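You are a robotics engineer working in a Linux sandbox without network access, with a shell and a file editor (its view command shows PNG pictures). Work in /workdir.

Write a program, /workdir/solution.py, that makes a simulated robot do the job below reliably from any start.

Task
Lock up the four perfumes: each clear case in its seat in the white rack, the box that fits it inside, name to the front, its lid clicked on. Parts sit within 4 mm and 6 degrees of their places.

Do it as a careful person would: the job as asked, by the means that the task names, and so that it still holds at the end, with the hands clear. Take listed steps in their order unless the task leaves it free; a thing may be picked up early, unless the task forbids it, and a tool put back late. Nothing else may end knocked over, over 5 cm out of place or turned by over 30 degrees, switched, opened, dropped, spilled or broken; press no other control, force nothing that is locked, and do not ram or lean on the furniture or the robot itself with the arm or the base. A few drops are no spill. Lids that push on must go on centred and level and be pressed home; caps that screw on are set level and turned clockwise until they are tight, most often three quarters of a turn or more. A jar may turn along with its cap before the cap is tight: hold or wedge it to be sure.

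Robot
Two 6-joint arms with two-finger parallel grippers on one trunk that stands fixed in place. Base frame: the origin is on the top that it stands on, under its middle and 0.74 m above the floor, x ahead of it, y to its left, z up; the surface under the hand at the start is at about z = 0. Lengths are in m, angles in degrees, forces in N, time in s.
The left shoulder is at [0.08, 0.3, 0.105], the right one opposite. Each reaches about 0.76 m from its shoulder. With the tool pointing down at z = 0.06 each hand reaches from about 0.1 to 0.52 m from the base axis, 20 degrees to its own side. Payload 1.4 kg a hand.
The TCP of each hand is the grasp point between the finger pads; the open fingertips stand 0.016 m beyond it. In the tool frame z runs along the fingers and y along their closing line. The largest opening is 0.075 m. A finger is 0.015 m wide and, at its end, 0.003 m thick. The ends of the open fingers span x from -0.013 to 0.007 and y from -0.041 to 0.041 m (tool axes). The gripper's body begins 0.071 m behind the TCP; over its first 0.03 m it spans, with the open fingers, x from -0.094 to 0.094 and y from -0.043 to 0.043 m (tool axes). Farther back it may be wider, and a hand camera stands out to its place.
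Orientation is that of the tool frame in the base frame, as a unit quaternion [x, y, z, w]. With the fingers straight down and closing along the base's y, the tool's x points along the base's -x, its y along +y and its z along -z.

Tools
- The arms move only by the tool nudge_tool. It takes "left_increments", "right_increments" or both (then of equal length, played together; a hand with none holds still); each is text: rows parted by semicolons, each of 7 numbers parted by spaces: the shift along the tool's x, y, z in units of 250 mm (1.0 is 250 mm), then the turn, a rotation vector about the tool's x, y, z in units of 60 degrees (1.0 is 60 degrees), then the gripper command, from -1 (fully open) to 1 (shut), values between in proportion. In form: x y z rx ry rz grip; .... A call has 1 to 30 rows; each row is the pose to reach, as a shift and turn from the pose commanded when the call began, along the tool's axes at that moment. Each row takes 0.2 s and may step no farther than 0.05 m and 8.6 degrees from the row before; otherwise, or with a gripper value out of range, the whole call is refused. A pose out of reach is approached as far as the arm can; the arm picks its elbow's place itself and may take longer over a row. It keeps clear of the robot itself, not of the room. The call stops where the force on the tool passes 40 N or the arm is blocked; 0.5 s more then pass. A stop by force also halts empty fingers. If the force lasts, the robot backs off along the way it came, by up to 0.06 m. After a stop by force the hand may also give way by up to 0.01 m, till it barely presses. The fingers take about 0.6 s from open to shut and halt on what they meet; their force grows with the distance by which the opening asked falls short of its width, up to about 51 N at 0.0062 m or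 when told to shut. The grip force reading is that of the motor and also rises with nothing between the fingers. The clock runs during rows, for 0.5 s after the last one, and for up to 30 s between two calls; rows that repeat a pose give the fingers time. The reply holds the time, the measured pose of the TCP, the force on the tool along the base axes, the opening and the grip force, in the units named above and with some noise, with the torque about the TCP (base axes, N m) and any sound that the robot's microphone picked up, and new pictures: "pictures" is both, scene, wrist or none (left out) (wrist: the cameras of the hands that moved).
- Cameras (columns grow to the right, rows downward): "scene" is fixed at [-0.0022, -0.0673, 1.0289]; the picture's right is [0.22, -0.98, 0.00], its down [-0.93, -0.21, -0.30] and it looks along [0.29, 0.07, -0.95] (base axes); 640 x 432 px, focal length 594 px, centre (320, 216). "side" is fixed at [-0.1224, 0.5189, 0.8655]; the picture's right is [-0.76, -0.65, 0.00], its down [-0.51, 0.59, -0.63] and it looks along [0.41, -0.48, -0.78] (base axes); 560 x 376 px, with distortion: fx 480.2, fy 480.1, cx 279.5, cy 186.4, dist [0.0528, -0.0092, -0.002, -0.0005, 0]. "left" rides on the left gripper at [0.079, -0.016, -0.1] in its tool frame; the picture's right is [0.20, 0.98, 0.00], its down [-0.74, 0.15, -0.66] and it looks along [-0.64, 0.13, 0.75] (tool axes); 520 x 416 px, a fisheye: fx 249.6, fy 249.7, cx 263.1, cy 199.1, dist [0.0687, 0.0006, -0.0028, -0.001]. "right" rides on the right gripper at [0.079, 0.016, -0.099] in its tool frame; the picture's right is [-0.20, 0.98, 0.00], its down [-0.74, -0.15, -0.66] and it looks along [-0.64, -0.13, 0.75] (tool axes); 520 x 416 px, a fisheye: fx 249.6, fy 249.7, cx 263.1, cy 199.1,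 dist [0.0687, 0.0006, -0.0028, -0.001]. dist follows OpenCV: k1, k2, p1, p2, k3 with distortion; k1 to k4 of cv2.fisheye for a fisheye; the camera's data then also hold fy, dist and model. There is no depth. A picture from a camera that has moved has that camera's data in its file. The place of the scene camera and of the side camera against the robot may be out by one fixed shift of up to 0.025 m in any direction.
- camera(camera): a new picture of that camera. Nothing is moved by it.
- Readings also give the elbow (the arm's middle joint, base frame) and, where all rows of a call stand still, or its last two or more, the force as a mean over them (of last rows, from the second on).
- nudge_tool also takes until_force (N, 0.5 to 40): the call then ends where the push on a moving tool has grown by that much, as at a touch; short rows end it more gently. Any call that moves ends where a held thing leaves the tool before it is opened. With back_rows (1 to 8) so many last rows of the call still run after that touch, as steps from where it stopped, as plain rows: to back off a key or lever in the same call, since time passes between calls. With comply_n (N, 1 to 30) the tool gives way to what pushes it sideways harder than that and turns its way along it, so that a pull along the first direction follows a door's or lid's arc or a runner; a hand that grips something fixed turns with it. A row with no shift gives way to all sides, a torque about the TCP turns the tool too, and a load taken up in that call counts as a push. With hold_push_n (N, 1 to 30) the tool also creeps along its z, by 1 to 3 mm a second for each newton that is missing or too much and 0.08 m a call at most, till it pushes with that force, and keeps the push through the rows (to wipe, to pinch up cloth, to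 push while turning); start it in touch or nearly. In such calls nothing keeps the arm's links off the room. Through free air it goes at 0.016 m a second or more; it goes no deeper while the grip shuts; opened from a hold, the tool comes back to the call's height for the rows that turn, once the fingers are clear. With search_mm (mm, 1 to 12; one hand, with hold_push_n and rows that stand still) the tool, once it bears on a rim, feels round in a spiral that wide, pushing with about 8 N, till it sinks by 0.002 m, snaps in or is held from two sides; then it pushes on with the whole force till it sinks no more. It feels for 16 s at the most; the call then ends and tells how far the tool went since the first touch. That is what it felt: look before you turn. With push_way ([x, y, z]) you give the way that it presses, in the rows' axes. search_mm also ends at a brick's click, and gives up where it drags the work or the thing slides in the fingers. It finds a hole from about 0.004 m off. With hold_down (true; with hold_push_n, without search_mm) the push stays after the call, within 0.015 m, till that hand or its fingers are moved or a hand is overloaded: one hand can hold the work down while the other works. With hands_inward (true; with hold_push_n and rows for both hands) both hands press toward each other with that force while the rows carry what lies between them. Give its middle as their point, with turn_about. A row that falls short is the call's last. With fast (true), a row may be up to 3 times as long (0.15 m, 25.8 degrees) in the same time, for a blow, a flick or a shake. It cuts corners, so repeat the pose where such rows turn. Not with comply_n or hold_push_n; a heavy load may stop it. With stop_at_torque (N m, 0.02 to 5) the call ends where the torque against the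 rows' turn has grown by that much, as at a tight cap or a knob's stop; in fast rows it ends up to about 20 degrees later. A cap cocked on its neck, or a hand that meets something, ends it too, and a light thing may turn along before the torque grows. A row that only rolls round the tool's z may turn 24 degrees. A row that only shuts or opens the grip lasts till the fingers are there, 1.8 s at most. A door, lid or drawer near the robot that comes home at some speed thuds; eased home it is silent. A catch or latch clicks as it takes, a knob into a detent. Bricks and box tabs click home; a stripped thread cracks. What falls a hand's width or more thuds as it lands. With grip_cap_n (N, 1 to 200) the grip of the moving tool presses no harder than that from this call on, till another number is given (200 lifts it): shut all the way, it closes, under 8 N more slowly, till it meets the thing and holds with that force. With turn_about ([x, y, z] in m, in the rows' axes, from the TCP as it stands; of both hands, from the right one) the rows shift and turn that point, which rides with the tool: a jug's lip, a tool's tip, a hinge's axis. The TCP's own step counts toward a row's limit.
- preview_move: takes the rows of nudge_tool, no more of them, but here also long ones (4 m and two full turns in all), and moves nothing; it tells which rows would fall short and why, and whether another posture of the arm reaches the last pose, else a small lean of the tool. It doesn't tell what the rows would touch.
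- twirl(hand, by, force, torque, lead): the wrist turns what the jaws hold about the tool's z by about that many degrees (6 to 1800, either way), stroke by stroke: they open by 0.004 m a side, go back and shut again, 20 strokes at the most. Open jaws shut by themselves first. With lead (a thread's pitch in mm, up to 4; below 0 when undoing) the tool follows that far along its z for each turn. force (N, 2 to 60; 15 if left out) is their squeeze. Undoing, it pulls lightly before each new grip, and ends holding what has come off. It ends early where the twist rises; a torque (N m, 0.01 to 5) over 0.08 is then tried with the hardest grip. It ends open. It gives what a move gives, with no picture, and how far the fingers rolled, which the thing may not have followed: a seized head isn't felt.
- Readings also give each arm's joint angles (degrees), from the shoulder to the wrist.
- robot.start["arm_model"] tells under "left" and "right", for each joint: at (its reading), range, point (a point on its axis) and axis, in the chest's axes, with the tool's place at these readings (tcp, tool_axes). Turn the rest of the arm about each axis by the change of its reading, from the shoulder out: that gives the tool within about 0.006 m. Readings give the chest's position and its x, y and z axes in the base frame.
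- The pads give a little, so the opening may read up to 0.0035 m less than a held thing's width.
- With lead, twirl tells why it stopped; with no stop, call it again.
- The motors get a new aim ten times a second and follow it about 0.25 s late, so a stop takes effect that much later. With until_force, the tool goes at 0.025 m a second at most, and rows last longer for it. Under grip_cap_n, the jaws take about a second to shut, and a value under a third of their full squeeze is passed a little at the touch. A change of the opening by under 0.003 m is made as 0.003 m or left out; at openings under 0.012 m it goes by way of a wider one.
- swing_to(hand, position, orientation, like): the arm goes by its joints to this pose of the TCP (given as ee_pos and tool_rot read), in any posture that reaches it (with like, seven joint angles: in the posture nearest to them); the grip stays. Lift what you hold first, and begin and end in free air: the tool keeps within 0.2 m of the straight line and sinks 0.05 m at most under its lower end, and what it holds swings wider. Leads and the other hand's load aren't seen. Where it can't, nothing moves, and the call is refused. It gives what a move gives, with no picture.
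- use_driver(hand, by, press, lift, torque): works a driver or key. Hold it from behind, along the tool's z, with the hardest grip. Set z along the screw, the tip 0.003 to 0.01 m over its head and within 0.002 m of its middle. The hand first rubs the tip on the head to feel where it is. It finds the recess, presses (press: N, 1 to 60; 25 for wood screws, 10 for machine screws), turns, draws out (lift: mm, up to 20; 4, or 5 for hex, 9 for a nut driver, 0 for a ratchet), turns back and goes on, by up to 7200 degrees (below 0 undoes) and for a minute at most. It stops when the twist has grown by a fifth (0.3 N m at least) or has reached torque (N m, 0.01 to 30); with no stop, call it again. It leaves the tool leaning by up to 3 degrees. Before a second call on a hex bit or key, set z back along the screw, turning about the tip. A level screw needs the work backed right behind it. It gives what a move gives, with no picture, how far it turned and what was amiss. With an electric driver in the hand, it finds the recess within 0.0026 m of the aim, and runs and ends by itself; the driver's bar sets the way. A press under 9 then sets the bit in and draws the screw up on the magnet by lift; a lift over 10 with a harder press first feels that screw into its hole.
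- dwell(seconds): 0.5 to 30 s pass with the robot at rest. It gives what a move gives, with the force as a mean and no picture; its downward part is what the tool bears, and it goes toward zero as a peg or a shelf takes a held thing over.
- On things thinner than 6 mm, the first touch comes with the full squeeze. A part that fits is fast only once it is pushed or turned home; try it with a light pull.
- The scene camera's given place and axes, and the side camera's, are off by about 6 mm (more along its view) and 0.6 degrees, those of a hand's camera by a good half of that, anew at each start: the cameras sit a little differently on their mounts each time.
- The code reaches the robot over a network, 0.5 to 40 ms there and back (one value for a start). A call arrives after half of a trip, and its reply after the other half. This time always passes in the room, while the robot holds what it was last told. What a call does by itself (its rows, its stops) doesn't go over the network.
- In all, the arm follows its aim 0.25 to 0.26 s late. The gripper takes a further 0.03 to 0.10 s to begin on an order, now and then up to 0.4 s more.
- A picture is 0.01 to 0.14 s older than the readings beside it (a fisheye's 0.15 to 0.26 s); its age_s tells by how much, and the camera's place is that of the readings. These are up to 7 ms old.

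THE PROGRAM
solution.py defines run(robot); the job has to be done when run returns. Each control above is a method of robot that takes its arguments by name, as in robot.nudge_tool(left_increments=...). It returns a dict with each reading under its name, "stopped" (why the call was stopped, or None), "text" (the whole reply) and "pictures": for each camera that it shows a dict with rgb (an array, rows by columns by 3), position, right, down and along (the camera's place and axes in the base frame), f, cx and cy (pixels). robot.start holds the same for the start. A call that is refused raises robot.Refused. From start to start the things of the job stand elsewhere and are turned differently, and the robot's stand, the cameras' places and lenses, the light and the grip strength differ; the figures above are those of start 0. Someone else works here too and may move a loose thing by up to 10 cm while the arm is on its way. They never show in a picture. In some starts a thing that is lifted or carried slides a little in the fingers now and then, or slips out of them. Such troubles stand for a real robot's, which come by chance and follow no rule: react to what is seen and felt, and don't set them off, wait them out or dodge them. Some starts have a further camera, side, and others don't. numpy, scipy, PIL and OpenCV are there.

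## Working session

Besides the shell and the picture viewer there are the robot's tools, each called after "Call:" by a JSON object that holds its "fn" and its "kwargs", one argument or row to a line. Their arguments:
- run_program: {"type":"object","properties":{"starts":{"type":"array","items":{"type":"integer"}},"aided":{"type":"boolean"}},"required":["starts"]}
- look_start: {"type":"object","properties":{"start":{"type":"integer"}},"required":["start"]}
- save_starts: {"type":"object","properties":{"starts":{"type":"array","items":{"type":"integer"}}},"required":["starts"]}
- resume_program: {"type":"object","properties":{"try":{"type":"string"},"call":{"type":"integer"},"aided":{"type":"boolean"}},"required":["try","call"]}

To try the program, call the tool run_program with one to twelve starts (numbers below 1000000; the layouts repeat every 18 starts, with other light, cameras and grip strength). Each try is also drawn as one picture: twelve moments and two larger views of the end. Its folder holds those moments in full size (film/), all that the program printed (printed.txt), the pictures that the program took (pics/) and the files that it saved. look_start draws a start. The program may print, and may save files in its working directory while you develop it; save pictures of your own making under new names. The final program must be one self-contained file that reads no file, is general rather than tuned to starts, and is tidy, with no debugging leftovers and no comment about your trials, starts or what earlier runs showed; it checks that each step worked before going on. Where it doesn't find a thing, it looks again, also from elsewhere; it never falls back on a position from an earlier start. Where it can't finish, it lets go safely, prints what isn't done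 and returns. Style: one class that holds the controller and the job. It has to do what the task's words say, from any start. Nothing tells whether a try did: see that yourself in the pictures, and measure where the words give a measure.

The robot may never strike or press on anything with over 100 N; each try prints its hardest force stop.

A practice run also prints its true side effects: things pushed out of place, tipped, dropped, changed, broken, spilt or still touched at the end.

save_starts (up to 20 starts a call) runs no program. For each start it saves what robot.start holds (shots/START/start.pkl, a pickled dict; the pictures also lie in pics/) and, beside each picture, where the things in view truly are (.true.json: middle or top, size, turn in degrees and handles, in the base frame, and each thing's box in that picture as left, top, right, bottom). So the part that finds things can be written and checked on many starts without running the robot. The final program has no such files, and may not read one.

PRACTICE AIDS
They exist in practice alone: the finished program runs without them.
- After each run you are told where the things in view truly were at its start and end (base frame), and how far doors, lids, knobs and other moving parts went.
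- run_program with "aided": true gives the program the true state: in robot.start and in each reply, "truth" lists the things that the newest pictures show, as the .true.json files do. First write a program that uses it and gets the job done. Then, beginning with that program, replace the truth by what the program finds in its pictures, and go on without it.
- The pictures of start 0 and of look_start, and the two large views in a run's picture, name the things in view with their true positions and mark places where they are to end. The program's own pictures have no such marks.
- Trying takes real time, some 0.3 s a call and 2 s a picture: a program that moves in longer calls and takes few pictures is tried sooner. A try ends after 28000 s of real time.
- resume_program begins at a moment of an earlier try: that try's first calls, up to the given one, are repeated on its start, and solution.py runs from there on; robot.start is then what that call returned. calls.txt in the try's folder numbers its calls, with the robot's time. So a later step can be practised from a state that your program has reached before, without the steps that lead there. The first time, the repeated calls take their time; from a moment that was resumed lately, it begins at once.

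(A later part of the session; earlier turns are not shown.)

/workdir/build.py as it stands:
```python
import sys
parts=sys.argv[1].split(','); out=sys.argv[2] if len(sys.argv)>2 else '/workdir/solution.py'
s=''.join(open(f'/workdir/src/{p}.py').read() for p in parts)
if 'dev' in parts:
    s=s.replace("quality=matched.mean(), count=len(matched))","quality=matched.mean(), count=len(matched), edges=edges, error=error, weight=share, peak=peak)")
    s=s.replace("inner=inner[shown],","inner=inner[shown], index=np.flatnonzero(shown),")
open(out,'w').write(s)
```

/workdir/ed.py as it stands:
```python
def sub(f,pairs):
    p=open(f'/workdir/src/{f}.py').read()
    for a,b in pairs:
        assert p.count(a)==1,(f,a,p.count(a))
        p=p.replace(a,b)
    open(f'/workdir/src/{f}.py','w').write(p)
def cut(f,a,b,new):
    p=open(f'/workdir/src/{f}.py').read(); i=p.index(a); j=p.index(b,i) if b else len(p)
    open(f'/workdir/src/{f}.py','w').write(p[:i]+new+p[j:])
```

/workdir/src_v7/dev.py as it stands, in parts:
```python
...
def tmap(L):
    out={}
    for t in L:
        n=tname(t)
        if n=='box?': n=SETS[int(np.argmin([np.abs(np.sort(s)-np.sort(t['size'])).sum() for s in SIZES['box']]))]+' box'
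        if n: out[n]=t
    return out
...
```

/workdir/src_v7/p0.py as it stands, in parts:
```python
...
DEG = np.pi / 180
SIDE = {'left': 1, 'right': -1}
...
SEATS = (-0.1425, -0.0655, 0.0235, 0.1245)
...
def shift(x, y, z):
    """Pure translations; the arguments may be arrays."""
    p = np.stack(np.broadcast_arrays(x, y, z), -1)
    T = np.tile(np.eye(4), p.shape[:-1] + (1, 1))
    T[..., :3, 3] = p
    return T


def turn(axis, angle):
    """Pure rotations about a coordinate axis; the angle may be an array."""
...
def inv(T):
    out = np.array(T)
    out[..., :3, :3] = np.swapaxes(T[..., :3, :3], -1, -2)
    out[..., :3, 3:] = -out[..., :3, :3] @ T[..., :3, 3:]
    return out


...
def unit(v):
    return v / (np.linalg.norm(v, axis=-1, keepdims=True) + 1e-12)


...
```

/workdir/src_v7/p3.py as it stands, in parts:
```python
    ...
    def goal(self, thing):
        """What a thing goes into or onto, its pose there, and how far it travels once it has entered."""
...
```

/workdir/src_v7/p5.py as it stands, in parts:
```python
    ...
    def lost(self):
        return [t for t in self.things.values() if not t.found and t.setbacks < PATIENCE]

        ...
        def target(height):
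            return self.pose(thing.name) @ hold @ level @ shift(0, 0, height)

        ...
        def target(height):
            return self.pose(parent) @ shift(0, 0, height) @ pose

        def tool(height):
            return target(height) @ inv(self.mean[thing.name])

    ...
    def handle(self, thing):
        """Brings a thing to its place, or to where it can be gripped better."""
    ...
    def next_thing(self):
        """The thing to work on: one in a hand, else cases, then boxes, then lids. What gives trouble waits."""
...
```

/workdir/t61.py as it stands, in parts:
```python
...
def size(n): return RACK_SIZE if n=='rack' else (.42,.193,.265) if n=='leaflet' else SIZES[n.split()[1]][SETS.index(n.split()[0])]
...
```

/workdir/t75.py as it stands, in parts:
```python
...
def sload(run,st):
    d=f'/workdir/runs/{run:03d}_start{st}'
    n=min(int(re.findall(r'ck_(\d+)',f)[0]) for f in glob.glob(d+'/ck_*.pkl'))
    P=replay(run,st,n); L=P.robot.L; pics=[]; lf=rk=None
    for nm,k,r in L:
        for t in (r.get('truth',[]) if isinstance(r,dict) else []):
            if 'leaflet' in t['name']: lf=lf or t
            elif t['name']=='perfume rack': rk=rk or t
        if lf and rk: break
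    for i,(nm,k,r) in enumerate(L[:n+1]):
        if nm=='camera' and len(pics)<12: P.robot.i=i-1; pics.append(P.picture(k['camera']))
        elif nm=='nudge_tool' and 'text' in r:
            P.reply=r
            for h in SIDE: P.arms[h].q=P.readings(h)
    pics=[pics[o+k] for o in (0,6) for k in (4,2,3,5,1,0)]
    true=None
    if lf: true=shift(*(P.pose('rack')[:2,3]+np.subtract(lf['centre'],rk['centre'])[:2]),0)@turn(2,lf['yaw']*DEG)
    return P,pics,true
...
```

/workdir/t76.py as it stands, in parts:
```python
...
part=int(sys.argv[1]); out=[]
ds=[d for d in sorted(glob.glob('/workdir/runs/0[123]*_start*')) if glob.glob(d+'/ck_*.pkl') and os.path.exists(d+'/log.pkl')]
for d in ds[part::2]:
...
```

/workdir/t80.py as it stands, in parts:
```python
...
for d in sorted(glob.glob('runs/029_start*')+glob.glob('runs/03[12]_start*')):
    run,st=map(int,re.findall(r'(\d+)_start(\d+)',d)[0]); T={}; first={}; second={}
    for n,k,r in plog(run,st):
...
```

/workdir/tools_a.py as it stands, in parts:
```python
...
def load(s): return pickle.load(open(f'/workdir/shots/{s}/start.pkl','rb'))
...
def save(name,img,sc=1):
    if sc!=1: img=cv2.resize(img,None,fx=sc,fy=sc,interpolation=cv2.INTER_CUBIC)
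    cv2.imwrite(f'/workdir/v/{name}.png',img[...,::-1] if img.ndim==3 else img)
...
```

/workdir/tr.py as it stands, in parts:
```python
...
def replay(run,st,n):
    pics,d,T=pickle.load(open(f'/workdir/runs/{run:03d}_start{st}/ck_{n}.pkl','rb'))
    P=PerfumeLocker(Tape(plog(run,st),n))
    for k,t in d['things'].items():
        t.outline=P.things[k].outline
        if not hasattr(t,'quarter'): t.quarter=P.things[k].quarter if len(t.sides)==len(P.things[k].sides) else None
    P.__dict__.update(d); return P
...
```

```bash
cd /workdir && export OMP_NUM_THREADS=1 OPENBLAS_NUM_THREADS=1 && cat > t81.py <<'E'
from tr import *
import glob,re,os
A=[]
for d in sorted(glob.glob('runs/032_start*'))[int(sys.argv[1])::2]:
    run,st=map(int,re.findall(r'(\d+)_start(\d+)',d)[0])
    for n in sorted(int(re.findall(r'ck_(\d+)',f)[0]) for f in glob.glob(d+'/ck_*.pkl')):
        P=replay(run,st,n); t=P.next_thing()
        if t is None or t.kind!='box' and sys.argv[2]=='box' or t.kind!='case' and sys.argv[2]=='case' or P.lost(): continue
        L=P.robot.L; P.reply=[r for nm,k,r in L[:n+1] if 'text' in r and nm!='camera'][-1]
        rel0,gl0=P.release,P.glide; row=[]
        def true(i):
            T={}
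            for nm,k,r in L[:i+1]: T.update(tmap(r.get('truth',[])))
            par=P.goal(t)[0]; c=np.array(T[par]['centre'][:2])
            if par=='rack': c=(shift(*c,0)@turn(2,T[par]['yaw']*DEG)@[SEATS[t.index],0,0,1])[:2]
            return (np.array(T[t.name]['centre'][:2])-c)*1000
        def est():
            par,pose,_=P.goal(t); a=(P.pose(t.name)@[0,0,t.size[2]/2,1])[:3]; b=P.pose(par)@pose; z=(inv(b)@[*a,1])[2]
            return (a-(b@[0,0,z,1])[:3])[:2]*1000
        last=[]
        def glide(h,*p,**k):
            if P.arms[h].held: last[:]=[*est(),*true(P.robot.i)]
            gl0(h,*p,**k)
        def release(h,th,par,pose):
            if par:
                i=P.robot.i; r=unit(P.pose(t.name)[:2,3]-[.06,.3*SIDE[h]]); M=np.array([r,[-r[1]*SIDE[h],r[0]*SIDE[h]]])
                A.append([SIDE[h],*M@last[:2],*M@last[2:],*M@est(),*M@true(i),*M@true(i+1),*M@true(i+3)])
            raise EOFError
        P.release,P.glide=release,glide
        try: P.handle(t)
        except (EOFError,Trouble) as e: pass
A=np.array(A); np.save(f'/tmp/rel{sys.argv[1]}.npy',A)
E
(timeout 570 python3 t81.py 0 box & timeout 570 python3 t81.py 1 box; wait); python3 -c "
import numpy as np; np.set_printoptions(precision=1,suppress=True,linewidth=200)
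A=np.vstack([np.load(f'/tmp/rel{i}.npy') for i in (0,1)]); print(len(A),'hand | est before, true before, est end, true end, opened, left (radial, across)'); print(A.mean(0)); print(A.std(0)); print(A[:16]); print(np.corrcoef(A[:,[5,7,11]].T),np.corrcoef(A[:,[6,8,12]].T))"
```

```text
48 hand | est before, true before, est end, true end, opened, left (radial, across)
[-0.2  0.3 -0.1  0.7  0.1 -1.1  0.2 -0.4  0.2 -1.   0.3 -1.1  0.3]
[1.  1.  0.6 1.2 0.7 0.7 0.8 0.8 0.7 0.8 0.9 0.9 0.9]
[[ 1.   1.   0.4  2.2  0.3 -0.7 -0.   1.4 -0.3 -2.   1.1 -2.   1.1]
 [-1.   0.7 -1.4  1.4 -0.2 -1.3  0.7  0.8  0.6 -1.4  0.2 -1.4  0.2]
 [-1.  -0.4  0.1  0.   0.  -0.7  0.5  0.   0.  -0.9 -0.5 -0.9 -0.5]
 [-1.  -0.4 -1.1  0.   0.  -1.2 -0.2 -1.9 -0.5 -1.9 -0.5 -1.9 -0.5]
 [ 1.   2.3 -0.7  1.6 -1.6 -0.5 -1.1 -0.9 -0.3 -1.6 -1.6 -1.6 -1.6]
 [ 1.   0.8 -0.1  1.7  1.  -0.5  0.8 -1.4  0.4 -0.4 -1.4 -0.4 -1.4]
 [-1.   0.8  0.4  0.   0.  -0.6  0.2  0.7 -0.7  0.   0.   0.   0. ]
 [-1.  -0.5  0.   0.   0.  -1.1  2.   0.2  1.4  0.2  1.4  0.2  1.4]
 [ 1.   1.8  0.4  2.2  0.2 -0.6 -0.6 -0.8 -0.5 -0.3 -1.4 -0.8 -0.5]
 [-1.   0.1 -0.2 -0.7 -0.7 -0.   0.5  0.7  0.7 -0.7  0.7 -0.7  0.7]
 [-1.   0.3  0.1  0.   0.   0.3  2.2  0.8  0.5  0.3  1.4  0.3  1.4]
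 [-1.  -0.5  0.2  0.   0.  -1.2  0.7 -0.3  0.9 -1.3  0.6 -1.3  0.6]
 [ 1.   1.2 -0.8  1.3 -0.5 -2.8  0.2 -0.5 -1.3 -0.9 -0.4 -0.9 -0.4]
 [ 1.   1.2  0.6  0.8  0.6 -1.6  0.7 -1.4  0.2 -1.4  0.2 -1.4  0.2]
 [-1.   0.8  0.2  1.4 -0.2 -0.8  0.6 -0.6  0.8 -0.6  0.8 -0.6  0.8]
 [-1.  -0.6  0.1 -1.3  0.5 -1.1 -0.2  0.   0.  -0.4  0.9 -0.4  0.9]]
[[1.  0.5 0.1]
 [0.5 1.  0.3]
 [0.1 0.3 1. ]] [[1.  0.3 0.4]
 [0.3 1.  0.6]
 [0.4 0.6 1. ]]
```

```bash
cd /workdir && python3 - <<'E'
from ed import sub
sub('p5',[("""            self.glide(hand, tool(rest), step=0.008 if thing.kind == 'box' else 0.003)
""","""            x = y = 0
            if thing.kind == 'box':  # the hand trails sideways on the long way down, which the last stretch makes up for
                self.glide(hand, tool(rest + 0.015), step=0.008)
                x, y = np.clip((target(0) - self.pose(thing.name))[:2] @ [0, 0, thing.size[2] / 2, 1], -0.002, 0.002)
            self.glide(hand, shift(x, y, 0) @ tool(rest), step=0.003)
""")])
E
python3 build.py rec,p0,p1,p2,p2b,p3,p4,p5,dev,dev2; cat src/p1.py
```

```text
def sameness(ways, directions):
    """A cost for looking from these ways, after the given directions have been tried."""
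    return 3 * np.exp(6 * (ways @ np.transpose(directions) - 1)).sum(1)


def rests(thing):
    """The six ways in which a thing can rest on the table, upright first, with its middle over the origin."""
    turns = [np.eye(4), turn(0, np.pi / 2), turn(1, np.pi / 2), turn(0, np.pi), turn(0, -np.pi / 2), turn(1, -np.pi / 2)]
    return [shift(0, 0, np.abs(T[2, :3]) @ thing.size / 2) @ T @ shift(0, 0, -thing.size[2] / 2) for T in turns]


class Trouble(Exception):
    """A step did not work and has to be begun anew."""


class PerfumeLocker:
    STRAY = spread(0.0008, 0.2)

    def __init__(self, robot):
        self.robot = robot
        self.reply = robot.start
        self.random = np.random.default_rng(0)
        self.arms, self.things, self.snapped, self.clutter = {}, {}, False, 0.55
        self.mean, self.slot, self.cov = {}, {}, np.zeros((0, 0))
        for hand in SIDE:
            q = self.readings(hand)
            self.arms[hand] = SimpleNamespace(
                q=q, aim=q.copy(), side=np.zeros(6), opening=OPEN, grip=-1.0, held=None, camera=None, white=None,
                adrift=False, centre=0.0, lead=np.array([BAND, BAND]) - np.array([0, 0, 0.3, 0.35, 0, 0]) * DEG)
            self.add_state((hand, 'zero'), np.zeros(6), np.full(6, 2 * DEG))
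            self.add_state((hand, 'play'), np.array([0.15, 0, 0, 0.25, 0.25, 0.25]) * DEG, np.full(6, 0.1 * DEG))
            self.add_state((hand, 'base'), np.eye(4), spread(0.01, 0.8))
            self.add_state((hand, 'mount'), np.eye(4), spread(0.004, 1.5))
            self.add_state((hand, 'stray'), np.eye(4), self.STRAY)
        self.add_thing('rack', 'rack', None, RACK_SIZE)
        self.add_thing('leaflet', 'leaflet', None, LEAFLET_SIZE)
        for kind, sizes in SIZES.items():
            for index, size in enumerate(sizes):
                self.add_thing(f'{SETS[index]} {kind}', kind, index, size)

    def add_thing(self, name, kind, index, size):
        """A thing's sides are the other frames that fit its outline; its marks tell how likely each of them is.

        Where two of its lengths are nearly the same, a quarter turn leads to another side.
        """
        thing = self.things[name] = SimpleNamespace(
            name=name, kind=kind, index=index, size=np.array(size), outline=self.outline(kind, size), parent=None,
            found=False, fallen=False, done=False, setbacks=0, stand=None, bad_grip=False)
        middle, axis = shift(0, 0, size[2] / 2), 1 if abs(size[0] - size[2]) < 0.005 else 2
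        square = abs(size[0] - size[3 - axis]) < 0.005
        thing.sides = np.array([middle @ turn(axis, k * np.pi / 2) @ turn(0, over) @ inv(middle)
                                for over in ((0,) if kind == 'case' else (0, np.pi))
                                for k in range(0, 4 if kind == 'box' else 2, 1 if square else 2)])
        thing.quarter = thing.sides[1] if square else None
        thing.marks = np.zeros(len(thing.sides))
        self.add_state(name, np.eye(4), np.zeros(6))

    def mates(self, thing):
        """The case and the box of a thing's set."""
        return [self.things[f'{SETS[thing.index]} {kind}'] for kind in ('case', 'box')]

    def readings(self, hand):
        return np.delete(self.reply[hand + '_joint angles'], 2) * DEG

    # ------------------------------------------------------------------ the filter

    def add_state(self, key, value, sigma):
        n = len(self.cov)
        self.mean[key], self.slot[key] = value, slice(n, n + 6)
        self.cov = np.pad(self.cov, (0, 6))
        self.loosen(key, sigma)

    def loosen(self, key, sigma):
        """Adds doubt: six standard deviations, or a matrix whose columns are independent errors."""
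        root = np.diag(sigma) if sigma.ndim == 1 else sigma
        self.cov[self.slot[key], self.slot[key]] += root @ root.T

    def slack(self, thing):
        """How a thing may shift unseen: between the fingers, in its place or on the table."""
        if thing.parent in SIDE:
            return adjoint(inv(self.mean[thing.name])) * spread([0.003, 0.0007, 0.003], [0.7, 2, 0.7])
        size = 1 if thing.parent else 3
        return adjoint(frame(self.pose(thing.name)[:3, :3].T, 0)) * spread([0.001, 0.001, 0], [0, 0, 1]) * size

    def scale_error(self, key, factor):
        self.cov[self.slot[key]] *= factor
        self.cov[:, self.slot[key]] *= factor

    def hand_pose(self, hand, q):
        """Where the tool truly is at the readings q."""
        m = self.mean
        true = q + m[hand, 'zero'] - m[hand, 'play'] * self.arms[hand].side
        return m[hand, 'base'] @ chain(hand, true)[-1] @ m[hand, 'mount'] @ m[hand, 'stray']

    def hand_joints(self, hand, pose, side=0):
        """The readings at which the tool truly has this pose, with the gears' play on this side."""
        m = self.mean
        true = joints_for(hand, inv(m[hand, 'base']) @ pose @ inv(m[hand, 'mount'] @ m[hand, 'stray']))
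        return true - m[hand, 'zero'] + m[hand, 'play'] * side

    def pose(self, name):
        if name is None:
            return np.eye(4)
        if name in SIDE:
            return self.hand_pose(name, self.arms[name].q)
        return self.pose(self.things[name].parent) @ self.mean[name]

    def block(self, thing):
        """The pose and size of the block that a thing takes up. The leaflet's is a board that leans back."""
        if thing.kind == 'leaflet':
            return self.pose(thing.name) @ turn(0, -LEAFLET_LEAN) @ shift(0, thing.size[1] / 2, 0), thing.size
        return self.pose(thing.name), thing.size

    def sensitivity(self, name):
        """How the pose of a hand or thing, in its own axes, depends on the filter's errors."""
        J = np.zeros((6, len(self.cov)))
        if name in SIDE:
            arm, stray = self.arms[name], self.mean[name, 'stray']
            joints = adjoint(inv(self.mean[name, 'mount'] @ stray)) @ jacobian(name, arm.q + self.mean[name, 'zero'])
            J[:, self.slot[name, 'base']] = adjoint(inv(self.pose(name)) @ self.mean[name, 'base'])
            J[:, self.slot[name, 'zero']] = joints
            J[:, self.slot[name, 'play']] = -joints * arm.side
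            J[:, self.slot[name, 'mount']] = adjoint(inv(stray))
            J[:, self.slot[name, 'stray']] = np.eye(6)
        elif name is not None:
            J = adjoint(inv(self.mean[name])) @ self.sensitivity(self.things[name].parent)
            J[:, self.slot[name]] += np.eye(6)
        return J

    def relative(self, base, name):
        """The pose of one thing in the frame of another, and its sensitivity."""
        T = inv(self.pose(base)) @ self.pose(name)
        return T, self.sensitivity(name) - adjoint(inv(T)) @ self.sensitivity(base)

    def correct(self, J, residual):
        """Takes in measurements that have been scaled to unit noise."""
        gain = np.linalg.solve(J @ self.cov @ J.T + np.eye(len(J)), J @ self.cov).T
        keep = np.eye(len(self.cov)) - gain @ J
        self.cov = keep @ self.cov @ keep.T + gain @ gain.T
        step = gain @ residual
        for key, value in self.mean.items():
            d = step[self.slot[key]]
            self.mean[key] = value + d if value.ndim == 1 else value @ from_twist(d)

    def attach(self, name, parent):
        """From now on the thing rides on this hand or thing (None is the table)."""
        F = np.eye(len(self.cov))
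        pose, F[self.slot[name]] = self.relative(parent, name)
        self.mean[name], self.things[name].parent = pose, parent
        self.cov = F @ self.cov @ F.T

    def reset(self, name, parent, pose, sigma):
        """Forgets what was known of a thing and begins with this guess."""
        self.mean[name], self.things[name].parent, self.things[name].found = pose, parent, True
        self.scale_error(name, 0)
        self.loosen(name, sigma)

    def relabel(self, thing, change):
        """Turns a thing's frame to another of its sides."""
        F = np.eye(len(self.cov))
        F[self.slot[thing.name], self.slot[thing.name]] = adjoint(inv(change))
        self.mean[thing.name], self.cov = self.mean[thing.name] @ change, F @ self.cov @ F.T
        thing.sides = inv(change) @ thing.sides

    def arm_moved(self, hand, path):
        """Follows the gears' play along a path of readings and lets the stray error drift."""
        arm, key, travel = self.arms[hand], (hand, 'stray'), 0
        start = arm.q
        for q in path:
            arm.side = np.clip(arm.side + (q - arm.q) / (0.3 * DEG), -1, 1)
            travel += np.abs(q - arm.q).max()
            arm.q = q
        keep = np.exp(-np.abs(arm.q - start).max() / 0.4 - min(travel, 0.03))
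        self.mean[key] = from_twist(keep * to_twist(self.mean[key]))
        self.scale_error(key, keep)
        self.loosen(key, self.STRAY * np.sqrt(1 - keep ** 2))
```

Call:
{"fn": "run_program", "kwargs": {
  "starts": [442,443,444,445,446,447],
  "aided": true
}}

```text
start 442: the program ran to its end; ended at 876 s after 368 calls; force stops 0; side effects: none; picture: runs/033_start442/film.png
truly, at the start (base frame, m): perfume rack middle [0.371, 0.032, 0.011], turned -94.0 degrees; tall security case middle [0.161, 0.403, 0.054], turned -89.0 degrees; perfume box middle [0.4, -0.195, 0.059], turned -99.0 degrees; slim security case middle [0.385, 0.271, 0.046], turned -77.0 degrees; perfume box middle [0.189, -0.229, 0.051], turned -11.0 degrees; broad security case middle [0.301, 0.312, 0.038], turned -89.0 degrees; perfume box middle [0.315, -0.217, 0.043], turned -72.0 degrees; squat security case middle [0.2, 0.317, 0.03], turned -80.0 degrees; perfume box middle [0.491, -0.299, 0.035], turned 128.0 degrees; tall case lid middle [0.241, -0.071, 0.015], turned -74.0 degrees; slim case lid middle [0.229, 0.196, 0.015], turned -128.0 degrees; broad case lid middle [0.124, -0.048, 0.015], turned -73.0 degrees; squat case lid middle [0.123, 0.095, 0.015], turned 138.0 degrees; perfume rack leaflet middle [0.571, 0.12, 0.133], turned -87.0 degrees; buff tester bottle middle [0.38, 0.54, 0.037], turned -99.0 degrees; bottle pump middle [0.28, 0.553, 0.052], turned -90.0 degrees
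truly, at the end (base frame, m): perfume rack middle [0.371, 0.032, 0.011], turned -94.0 degrees; tall security case middle [0.379, 0.174, 0.062], turned 87.0 degrees; perfume box middle [0.378, 0.175, 0.071], turned -93.0 degrees; slim security case middle [0.374, 0.098, 0.054], turned -94.0 degrees; perfume box middle [0.373, 0.1, 0.063], turned -94.0 degrees; broad security case middle [0.37, 0.008, 0.046], turned -94.0 degrees; perfume box middle [0.368, 0.01, 0.055], turned -94.0 degrees; squat security case middle [0.363, -0.092, 0.038], turned 86.0 degrees; perfume box middle [0.361, -0.094, 0.047], turned -94.0 degrees; tall case lid middle [0.379, 0.174, 0.124], turned -94.0 degrees; slim case lid middle [0.374, 0.098, 0.108], turned 86.0 degrees; broad case lid middle [0.37, 0.008, 0.092], turned -94.0 degrees; squat case lid middle [0.363, -0.092, 0.076], turned 87.0 degrees; bottle pump middle [0.28, 0.553, 0.052], turned -90.0 degrees; buff tester bottle middle [0.38, 0.54, 0.037], turned -99.0 degrees; pump holder middle [0.28, 0.585, 0.028], turned -90.0 degrees
calls 368 pics 87 sim 876 real 1011 cpu 72

start 443: the program ran to its end; ended at 831 s after 349 calls; force stops 0; side effects: none; picture: runs/033_start443/film.png
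truly, at the start (base frame, m): perfume rack middle [0.372, 0.007, 0.011], turned -90.0 degrees; tall security case middle [0.293, 0.35, 0.054], turned -72.0 degrees; perfume box middle [0.421, -0.219, 0.059], turned -14.0 degrees; slim security case middle [0.442, 0.242, 0.046], turned -76.0 degrees; perfume box middle [0.34, -0.373, 0.051], turned -56.0 degrees; broad security case middle [0.473, 0.345, 0.038], turned -148.0 degrees; perfume box middle [0.319, -0.227, 0.043], turned -82.0 degrees; squat security case middle [0.344, 0.253, 0.03], turned -94.0 degrees; perfume box middle [0.473, -0.379, 0.035], turned -91.0 degrees; tall case lid middle [0.222, -0.039, 0.015], turned -102.0 degrees; slim case lid middle [0.266, 0.064, 0.015], turned -114.0 degrees; broad case lid middle [0.216, -0.147, 0.015], turned -71.0 degrees; squat case lid middle [0.255, 0.173, 0.015], turned 107.0 degrees; buff tester bottle middle [0.43, 0.49, 0.037], turned -99.0 degrees; bottle pump middle [0.33, 0.503, 0.052], turned -90.0 degrees; swab pot middle [0.495, 0.53, 0.039], turned 90.0 degrees
truly, at the end (base frame, m): perfume rack middle [0.372, 0.007, 0.011], turned -90.0 degrees; tall security case middle [0.373, 0.15, 0.062], turned -91.0 degrees; perfume box middle [0.371, 0.15, 0.071], turned -91.0 degrees; slim security case middle [0.373, 0.073, 0.054], turned -90.0 degrees; perfume box middle [0.374, 0.074, 0.063], turned -90.0 degrees; broad security case middle [0.372, -0.017, 0.046], turned 89.0 degrees; perfume box middle [0.372, -0.018, 0.055], turned -91.0 degrees; squat security case middle [0.371, -0.117, 0.038], turned -89.0 degrees; perfume box middle [0.37, -0.118, 0.047], turned -89.0 degrees; tall case lid middle [0.373, 0.15, 0.124], turned -93.0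 degrees; slim case lid middle [0.373, 0.073, 0.108], turned -91.0 degrees; broad case lid middle [0.372, -0.017, 0.092], turned -90.0 degrees; squat case lid middle [0.371, -0.117, 0.076], turned 91.0 degrees; bottle pump middle [0.33, 0.503, 0.052], turned -90.0 degrees; bottle pump middle [0.33, 0.567, 0.052], turned -90.0 degrees; pump holder middle [0.33, 0.535, 0.028], turned -90.0 degrees
T 262 slim lid it is not where it should be
calls 349 pics 87 sim 831 real 942 cpu 76

start 444: the program ran to its end; ended at 847 s after 358 calls; force stops 0; side effects: none; picture: runs/033_start444/film.png
truly, at the start (base frame, m): perfume rack middle [0.326, -0.051, 0.011], turned -84.0 degrees; tall security case middle [0.246, 0.331, 0.054], turned -110.0 degrees; perfume box middle [0.388, -0.27, 0.059], turned -101.0 degrees; slim security case middle [0.383, 0.195, 0.046], turned 150.0 degrees; perfume box middle [0.162, -0.39, 0.051], turned -76.0 degrees; broad security case middle [0.425, 0.344, 0.038], turned -106.0 degrees; perfume box middle [0.312, -0.316, 0.043], turned -84.0 degrees; squat security case middle [0.197, 0.217, 0.03], turned -76.0 degrees; perfume box middle [0.381, -0.383, 0.035], turned 109.0 degrees; tall case lid middle [0.19, -0.107, 0.015], turned -59.0 degrees; slim case lid middle [0.206, -0.012, 0.015], turned -103.0 degrees; broad case lid middle [0.193, -0.266, 0.015], turned -166.0 degrees; squat case lid middle [0.193, 0.105, 0.015], turned -85.0 degrees; buff tester bottle middle [0.38, 0.44, 0.037], turned -99.0 degrees; bottle pump middle [0.28, 0.453, 0.052], turned -90.0 degrees; swab pot middle [0.445, 0.48, 0.039], turned 90.0 degrees
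truly, at the end (base frame, m): perfume rack middle [0.326, -0.051, 0.011], turned -84.0 degrees; tall security case middle [0.311, 0.091, 0.062], turned 94.0 degrees; perfume box middle [0.31, 0.091, 0.071], turned -86.0 degrees; slim security case middle [0.319, 0.015, 0.054], turned 96.0 degrees; perfume box middle [0.319, 0.017, 0.063], turned -84.0 degrees; broad security case middle [0.328, -0.074, 0.046], turned 96.0 degrees; perfume box middle [0.326, -0.075, 0.055], turned -84.0 degrees; squat security case middle [0.337, -0.176, 0.038], turned -84.0 degrees; perfume box middle [0.337, -0.177, 0.047], turned -84.0 degrees; tall case lid middle [0.311, 0.091, 0.124], turned -85.0 degrees; slim case lid middle [0.319, 0.015, 0.108], turned -83.0 degrees; broad case lid middle [0.328, -0.074, 0.092], turned 97.0 degrees; squat case lid middle [0.337, -0.176, 0.076], turned -84.0 degrees; bottle pump middle [0.28, 0.453, 0.052], turned -90.0 degrees; bottle pump middle [0.28, 0.517, 0.052], turned -90.0 degrees; pump holder middle [0.28, 0.485, 0.028], turned -90.0 degrees
calls 358 pics 91 sim 847 real 957 cpu 76

start 445: the program ran to its end; ended at 945 s after 391 calls; force stops 0; side effects: none; picture: runs/033_start445/film.png
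truly, at the start (base frame, m): perfume rack middle [0.378, -0.048, 0.011], turned -92.0 degrees; tall security case middle [0.346, 0.288, 0.054], turned -102.0 degrees; perfume box middle [0.44, -0.286, 0.059], turned -121.0 degrees; slim security case middle [0.478, 0.215, 0.046], turned -129.0 degrees; perfume box middle [0.228, -0.359, 0.051], turned -107.0 degrees; broad security case middle [0.458, 0.333, 0.038], turned -73.0 degrees; perfume box middle [0.366, -0.319, 0.043], turned -80.0 degrees; squat security case middle [0.359, 0.191, 0.03], turned -95.0 degrees; perfume box middle [0.536, -0.34, 0.035], turned -97.0 degrees; tall case lid middle [0.285, -0.075, 0.015], turned -84.0 degrees; slim case lid middle [0.274, 0.058, 0.015], turned -95.0 degrees; broad case lid middle [0.265, -0.209, 0.015], turned -98.0 degrees; squat case lid middle [0.194, 0.066, 0.015], turned 90.0 degrees; buff tester bottle middle [0.43, 0.44, 0.037], turned -99.0 degrees; bottle pump middle [0.33, 0.453, 0.052], turned -90.0 degrees; pump holder middle [0.33, 0.485, 0.028], turned -90.0 degrees
truly, at the end (base frame, m): perfume rack middle [0.378, -0.048, 0.011], turned -92.0 degrees; tall security case middle [0.384, 0.095, 0.062], turned -93.0 degrees; perfume box middle [0.382, 0.096, 0.071], turned -93.0 degrees; slim security case middle [0.381, 0.017, 0.054], turned 87.0 degrees; perfume box middle [0.38, 0.017, 0.063], turned -93.0 degrees; broad security case middle [0.377, -0.072, 0.046], turned 87.0 degrees; perfume box middle [0.375, -0.073, 0.055], turned -93.0 degrees; squat security case middle [0.372, -0.172, 0.038], turned 88.0 degrees; perfume box middle [0.371, -0.171, 0.047], turned -93.0 degrees; tall case lid middle [0.384, 0.095, 0.124], turned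 -93.0 degrees; slim case lid middle [0.381, 0.017, 0.108], turned -93.0 degrees; broad case lid middle [0.377, -0.072, 0.092], turned -92.0 degrees; squat case lid middle [0.372, -0.172, 0.076], turned 88.0 degrees; bottle pump middle [0.33, 0.453, 0.052], turned -90.0 degrees; bottle pump middle [0.33, 0.517, 0.052], turned -90.0 degrees; pump holder middle [0.33, 0.485, 0.028], turned -90.0 degrees
T 47 squat case the tall case has been moved
T 263 squat box it has slid in the fingers
calls 391 pics 102 sim 945 real 1022 cpu 82

start 446: the program ran to its end; ended at 807 s after 345 calls; force stops 0; side effects: none; picture: runs/033_start446/film.png
truly, at the start (base frame, m): perfume rack middle [0.379, -0.002, 0.011], turned -81.0 degrees; tall security case middle [0.212, 0.29, 0.054], turned -49.0 degrees; perfume box middle [0.379, -0.243, 0.059], turned -100.0 degrees; slim security case middle [0.387, 0.253, 0.046], turned -117.0 degrees; perfume box middle [0.255, -0.328, 0.051], turned 131.0 degrees; broad security case middle [0.358, 0.354, 0.038], turned -30.0 degrees; perfume box middle [0.261, -0.239, 0.043], turned -88.0 degrees; squat security case middle [0.307, 0.247, 0.03], turned -102.0 degrees; perfume box middle [0.463, -0.307, 0.035], turned -126.0 degrees; tall case lid middle [0.213, -0.093, 0.015], turned -95.0 degrees; slim case lid middle [0.262, 0.026, 0.015], turned -71.0 degrees; broad case lid middle [0.127, -0.07, 0.015], turned -71.0 degrees; squat case lid middle [0.185, 0.179, 0.015], turned -65.0 degrees; buff tester bottle middle [0.38, 0.49, 0.037], turned -99.0 degrees; bottle pump middle [0.28, 0.503, 0.052], turned -90.0 degrees; swab pot middle [0.445, 0.53, 0.039], turned 90.0 degrees
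truly, at the end (base frame, m): perfume rack middle [0.379, -0.002, 0.011], turned -81.0 degrees; tall security case middle [0.357, 0.139, 0.062], turned -83.0 degrees; perfume box middle [0.356, 0.14, 0.071], turned -83.0 degrees; slim security case middle [0.368, 0.063, 0.054], turned 99.0 degrees; perfume box middle [0.367, 0.064, 0.063], turned -81.0 degrees; broad security case middle [0.382, -0.024, 0.046], turned -82.0 degrees; perfume box middle [0.381, -0.024, 0.055], turned -82.0 degrees; squat security case middle [0.398, -0.124, 0.038], turned 99.0 degrees; perfume box middle [0.398, -0.125, 0.047], turned -81.0 degrees; tall case lid middle [0.357, 0.139, 0.124], turned -84.0 degrees; slim case lid middle [0.368, 0.063, 0.108], turned -82.0 degrees; broad case lid middle [0.382, -0.024, 0.092], turned -82.0 degrees; squat case lid middle [0.398, -0.124, 0.076], turned -81.0 degrees; buff tester bottle middle [0.38, 0.49, 0.037], turned -99.0 degrees
calls 345 pics 91 sim 807 real 960 cpu 73

start 447: the program ran to its end; ended at 934 s after 380 calls; force stops 0; side effects: none; picture: runs/033_start447/film.png
truly, at the start (base frame, m): perfume rack middle [0.401, 0.054, 0.011], turned -100.0 degrees; tall security case middle [0.348, 0.396, 0.054], turned -82.0 degrees; perfume box middle [0.435, -0.234, 0.059], turned -114.0 degrees; slim security case middle [0.436, 0.286, 0.046], turned -150.0 degrees; perfume box middle [0.259, -0.326, 0.051], turned 137.0 degrees; broad security case middle [0.449, 0.382, 0.038], turned 117.0 degrees; perfume box middle [0.3, -0.184, 0.043], turned -91.0 degrees; squat security case middle [0.335, 0.3, 0.03], turned -95.0 degrees; perfume box middle [0.556, -0.315, 0.035], turned 15.0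 degrees; tall case lid middle [0.286, 0.013, 0.015], turned 178.0 degrees; slim case lid middle [0.273, 0.108, 0.015], turned -88.0 degrees; broad case lid middle [0.202, -0.054, 0.015], turned -71.0 degrees; squat case lid middle [0.216, 0.204, 0.015], turned -103.0 degrees; buff tester bottle middle [0.43, 0.54, 0.037], turned -99.0 degrees; bottle pump middle [0.33, 0.553, 0.052], turned -90.0 degrees; swab pot middle [0.495, 0.58, 0.039], turned 90.0 degrees
truly, at the end (base frame, m): perfume rack middle [0.401, 0.054, 0.011], turned -100.0 degrees; tall security case middle [0.424, 0.194, 0.062], turned -100.0 degrees; perfume box middle [0.422, 0.193, 0.071], turned -100.0 degrees; slim security case middle [0.411, 0.119, 0.054], turned 80.0 degrees; perfume box middle [0.41, 0.119, 0.063], turned -100.0 degrees; broad security case middle [0.397, 0.031, 0.046], turned 80.0 degrees; perfume box middle [0.398, 0.03, 0.055], turned -99.0 degrees; squat security case middle [0.38, -0.069, 0.038], turned 80.0 degrees; perfume box middle [0.379, -0.07, 0.047], turned -101.0 degrees; tall case lid middle [0.424, 0.194, 0.124], turned -101.0 degrees; slim case lid middle [0.411, 0.119, 0.108], turned -101.0 degrees; broad case lid middle [0.397, 0.031, 0.092], turned -99.0 degrees; squat case lid middle [0.38, -0.069, 0.076], turned -101.0 degrees; bottle pump middle [0.33, 0.553, 0.052], turned -90.0 degrees; pump holder middle [0.33, 0.585, 0.028], turned -90.0 degrees; bottle pump middle [0.33, 0.617, 0.052], turned -90.0 degrees
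T 33 squat case it is not where it should be
calls 380 pics 95 sim 934 real 993 cpu 78
```

```bash
cd /workdir && export OMP_NUM_THREADS=1 OPENBLAS_NUM_THREADS=1 && sed -i "s#runs/032_start\*#runs/'+sys.argv[3]+'_start*#" t81.py && (timeout 570 python3 t81.py 0 box 033 & timeout 570 python3 t81.py 1 box 033; wait); python3 -c "
import numpy as np; np.set_printoptions(precision=1,suppress=True,linewidth=200)
A=np.vstack([np.load(f'/tmp/rel{i}.npy') for i in (0,1)]); print(len(A),'hand | est before, true before, est end, true end, opened, left (radial, across)'); print(A.mean(0)); print(A.std(0)); print(A[:24])"
```

```text
24 hand | est before, true before, est end, true end, opened, left (radial, across)
[-0.2 -1.2  0.4 -0.6 -0.2 -0.5 -0.1 -0.1 -0.4 -1.   0.1 -1.1 -0. ]
[1.  0.8 0.9 0.6 1.  0.7 0.6 0.6 0.9 1.  0.8 1.  0.9]
[[ 1.  -1.3 -1.7 -0.6 -1.3 -1.5  0.6 -0.4  0.9 -1.3  0.6 -1.3  0.6]
 [ 1.  -1.3 -0.2 -1.4  0.3 -0.7 -0.4  0.   0.  -1.9  1.2 -1.9  1.2]
 [-1.  -1.4  1.6 -0.7 -0.7  0.6 -1.9 -0.  -1.4 -0.  -1.4 -0.  -1.4]
 [-1.  -1.3 -0.6 -1.4  0.3 -0.2  0.2  0.   0.  -2.8  0.5 -2.8  0.5]
 [ 1.  -0.2  0.9  0.6 -0.8 -0.4  0.2 -0.8 -0.6 -0.8 -0.6 -0.8 -0.6]
 [ 1.   0.7  1.5 -0.1  1.4 -0.4 -0.9 -0.7 -0.7 -1.5  1.4 -1.5  1.4]
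 [-1.  -2.8  0.6 -1.4  0.1  0.8 -0.1  1.4 -0.1 -1.4  0.1 -1.4  0.1]
 [-1.  -1.3 -0.3 -0.4  0.9 -0.9  0.3  0.5  1.3  0.5  1.3  0.5  1.3]
 [ 1.  -1.9 -0.3 -0.9 -0.5 -0.5 -0.4  0.5 -0.9 -2.2 -0.1 -2.2 -0.1]
 [-1.  -2.   1.   0.   0.  -0.   0.5  0.8 -0.6 -0.6 -0.8 -0.6 -0.8]
 [-1.  -2.   2.  -0.7  0.7 -0.6 -0.6 -0.1 -1.4  0.   0.  -0.8 -2.1]
 [-1.  -0.5  1.5 -0.9  1.8 -0.9  0.3 -0.5  0.9 -0.5  0.9 -0.5  0.9]
 [ 1.  -0.2 -1.  -0.  -2.2 -1.   0.3 -0.9 -0.4 -1.8 -0.9 -1.8 -0.9]
 [-1.  -2.2 -0.  -0.6 -0.8  1.   1.   0.8 -0.6  1.4  0.1  1.4  0.1]
 [-1.  -1.1  0.9 -0.1 -1.4 -0.8 -0.5 -0.1 -1.4 -1.4  0.1 -1.4  0.1]
 [-1.  -0.8  0.2 -0.9 -0.5 -0.9 -0.3 -0.9 -0.5 -0.9 -0.5 -0.9 -0.5]
 [ 1.  -0.6  0.4 -0.5  0.9  0.3  0.1  0.   0.  -2.2 -0.1 -2.2 -0.1]
 [ 1.  -0.7  0.5 -1.4  0.2  0.1  0.2 -0.8 -0.6 -1.4  0.2 -1.4  0.2]
 [-1.  -1.1 -0.2 -0.2 -1.4 -1.5  0.5 -0.8 -0.6 -1.4  0.2 -1.4  0.2]
 [-1.  -2.   1.6 -1.3  0.5 -1.4 -0.7 -0.5 -1.3 -0.5 -1.3 -0.5 -1.3]
 [ 1.  -1.  -0.1 -0.7 -1.2 -1.  -0.8 -0.4 -2.2 -1.  -0.3 -1.9 -0.6]
 [ 1.  -1.1  0.2  0.5 -0.9 -0.8 -0.9 -0.4 -1.3 -2.2 -0.  -2.2 -0. ]
 [-1.  -2.1  0.9  0.7  0.7  0.1  0.9  0.7  0.7  0.8  2.1  0.8  2.1]
 [-1.  -1.3  0.3 -1.4  0.3 -0.3 -0.4 -0.6  0.8 -0.8 -0.6 -0.8 -0.6]]
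```

```bash
cd /workdir && export OMP_NUM_THREADS=1 OPENBLAS_NUM_THREADS=1 && sed -i "s#\*M@true(i+3)\])#*M@true(i+3),*M@P.pose(h)[:2,2],*M@P.pose(t.name)[:2,2]/DEG,P.pose(t.name)[2,3]*1000-12,t.index,*M@P.pose(h)[:2,1]])#; s#/tmp/rel{sys.argv\[1\]}#/tmp/rel{sys.argv[1]}_{sys.argv[3]}#" t81.py && (timeout 570 python3 t81.py 0 box 033 & timeout 570 python3 t81.py 1 box 033; wait); python3 -c "
import numpy as np; np.set_printoptions(precision=2,suppress=True,linewidth=200)
A=np.vstack([np.load(f'/tmp/rel{i}_033.npy') for i in (0,1)]); D=A[:,11:13]-A[:,7:9]; print(np.c_[D,A[:,13:]])
X=np.c_[A[:,13:15].ravel(),A[:,15:17].ravel(),A[:,7:9].ravel()]; c=np.linalg.lstsq(X,D.ravel(),rcond=None)[0]; print(c,D.ravel().std(),(D.ravel()-X@c).std())"
```

```text
[[-0.93 -0.36  0.45  0.15  0.85  0.09 12.47  0.   -0.29  0.96]
 [-1.91  1.16  0.35  0.2   0.75  0.31 13.36  1.   -0.5   0.87]
 [ 0.    0.    0.32  0.36  1.13  0.16  8.7   2.    0.74 -0.68]
 [-2.78  0.55  0.22 -0.34  0.67  0.03  9.25  3.   -0.81 -0.59]
 [ 0.    0.    0.4  -0.4   0.5  -0.1   7.33  0.    0.72  0.69]
 [-0.8   2.09  0.32 -0.26  1.03  0.24  8.9   1.    0.59  0.81]
 [-2.82  0.23  0.27  0.2   0.3  -0.04 18.93  2.    0.56 -0.83]
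 [ 0.    0.    0.11 -0.4   0.59 -0.15 14.78  3.   -0.95 -0.31]
 [-2.71  0.82  0.38  0.29  0.79  0.01 14.58  0.   -0.59  0.8 ]
 [-1.41 -0.13  0.45 -0.52  1.05 -0.01  9.48  1.   -0.76 -0.65]
 [-0.75 -0.66  0.28 -0.49  1.14  0.08  7.57  2.   -0.85 -0.52]
 [ 0.    0.    0.13 -0.47  1.14 -0.22  8.08  3.   -0.95 -0.31]
 [-0.9  -0.43  0.43  0.21  0.51  0.07 11.57  0.   -0.44  0.9 ]
 [ 0.64  0.77  0.45  0.56  0.7  -0.28 10.61  1.    0.77 -0.64]
 [-1.36  1.47  0.3   0.28  1.16 -0.11 10.03  2.    0.67 -0.74]
 [ 0.    0.    0.03 -0.05  0.68  0.03  8.69  3.    0.87  0.5 ]
 [-2.23 -0.12  0.41  0.23  0.9  -0.2   5.89  0.   -0.47  0.88]
 [-0.62  0.78  0.38  0.31  0.7  -0.23  8.    1.   -0.62  0.78]
 [-0.58  0.81  0.33  0.25  0.75 -0.17 13.19  2.    0.59 -0.81]
 [ 0.    0.    0.15 -0.35  0.63  0.08  1.04  3.   -0.91 -0.41]
 [-1.54  1.62  0.47  0.05  1.17  0.09 10.23  0.   -0.13  0.99]
 [-1.81  1.31  0.38  0.12  1.43 -0.02  9.99  1.   -0.31  0.95]
 [ 0.04  1.41  0.45 -0.34  0.73 -0.17 12.33  2.   -0.59 -0.8 ]
 [-0.25 -1.39  0.22 -0.24  0.83  0.17 10.65  3.   -0.7  -0.71]]
[-0.13 -1.08 -0.51] 1.1327576864502666 0.877254865105735
```

```bash
cd /workdir && python3 - <<'E'
from ed import sub
sub('p5',[("x, y = np.clip((target(0) - self.pose(thing.name))[:2] @ [0, 0, thing.size[2] / 2, 1], -0.002, 0.002)","x, y = np.clip((target(0) - self.pose(thing.name))[:2, 3], -0.0025, 0.0025)"),
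("# the hand trails sideways on the long way down, which the last stretch makes up for","# its foot trails sideways on the long way down; the last stretch makes up for that")])
E
python3 build.py rec,p0,p1,p2,p2b,p3,p4,p5,dev,dev2
```

```text
(no output)
```

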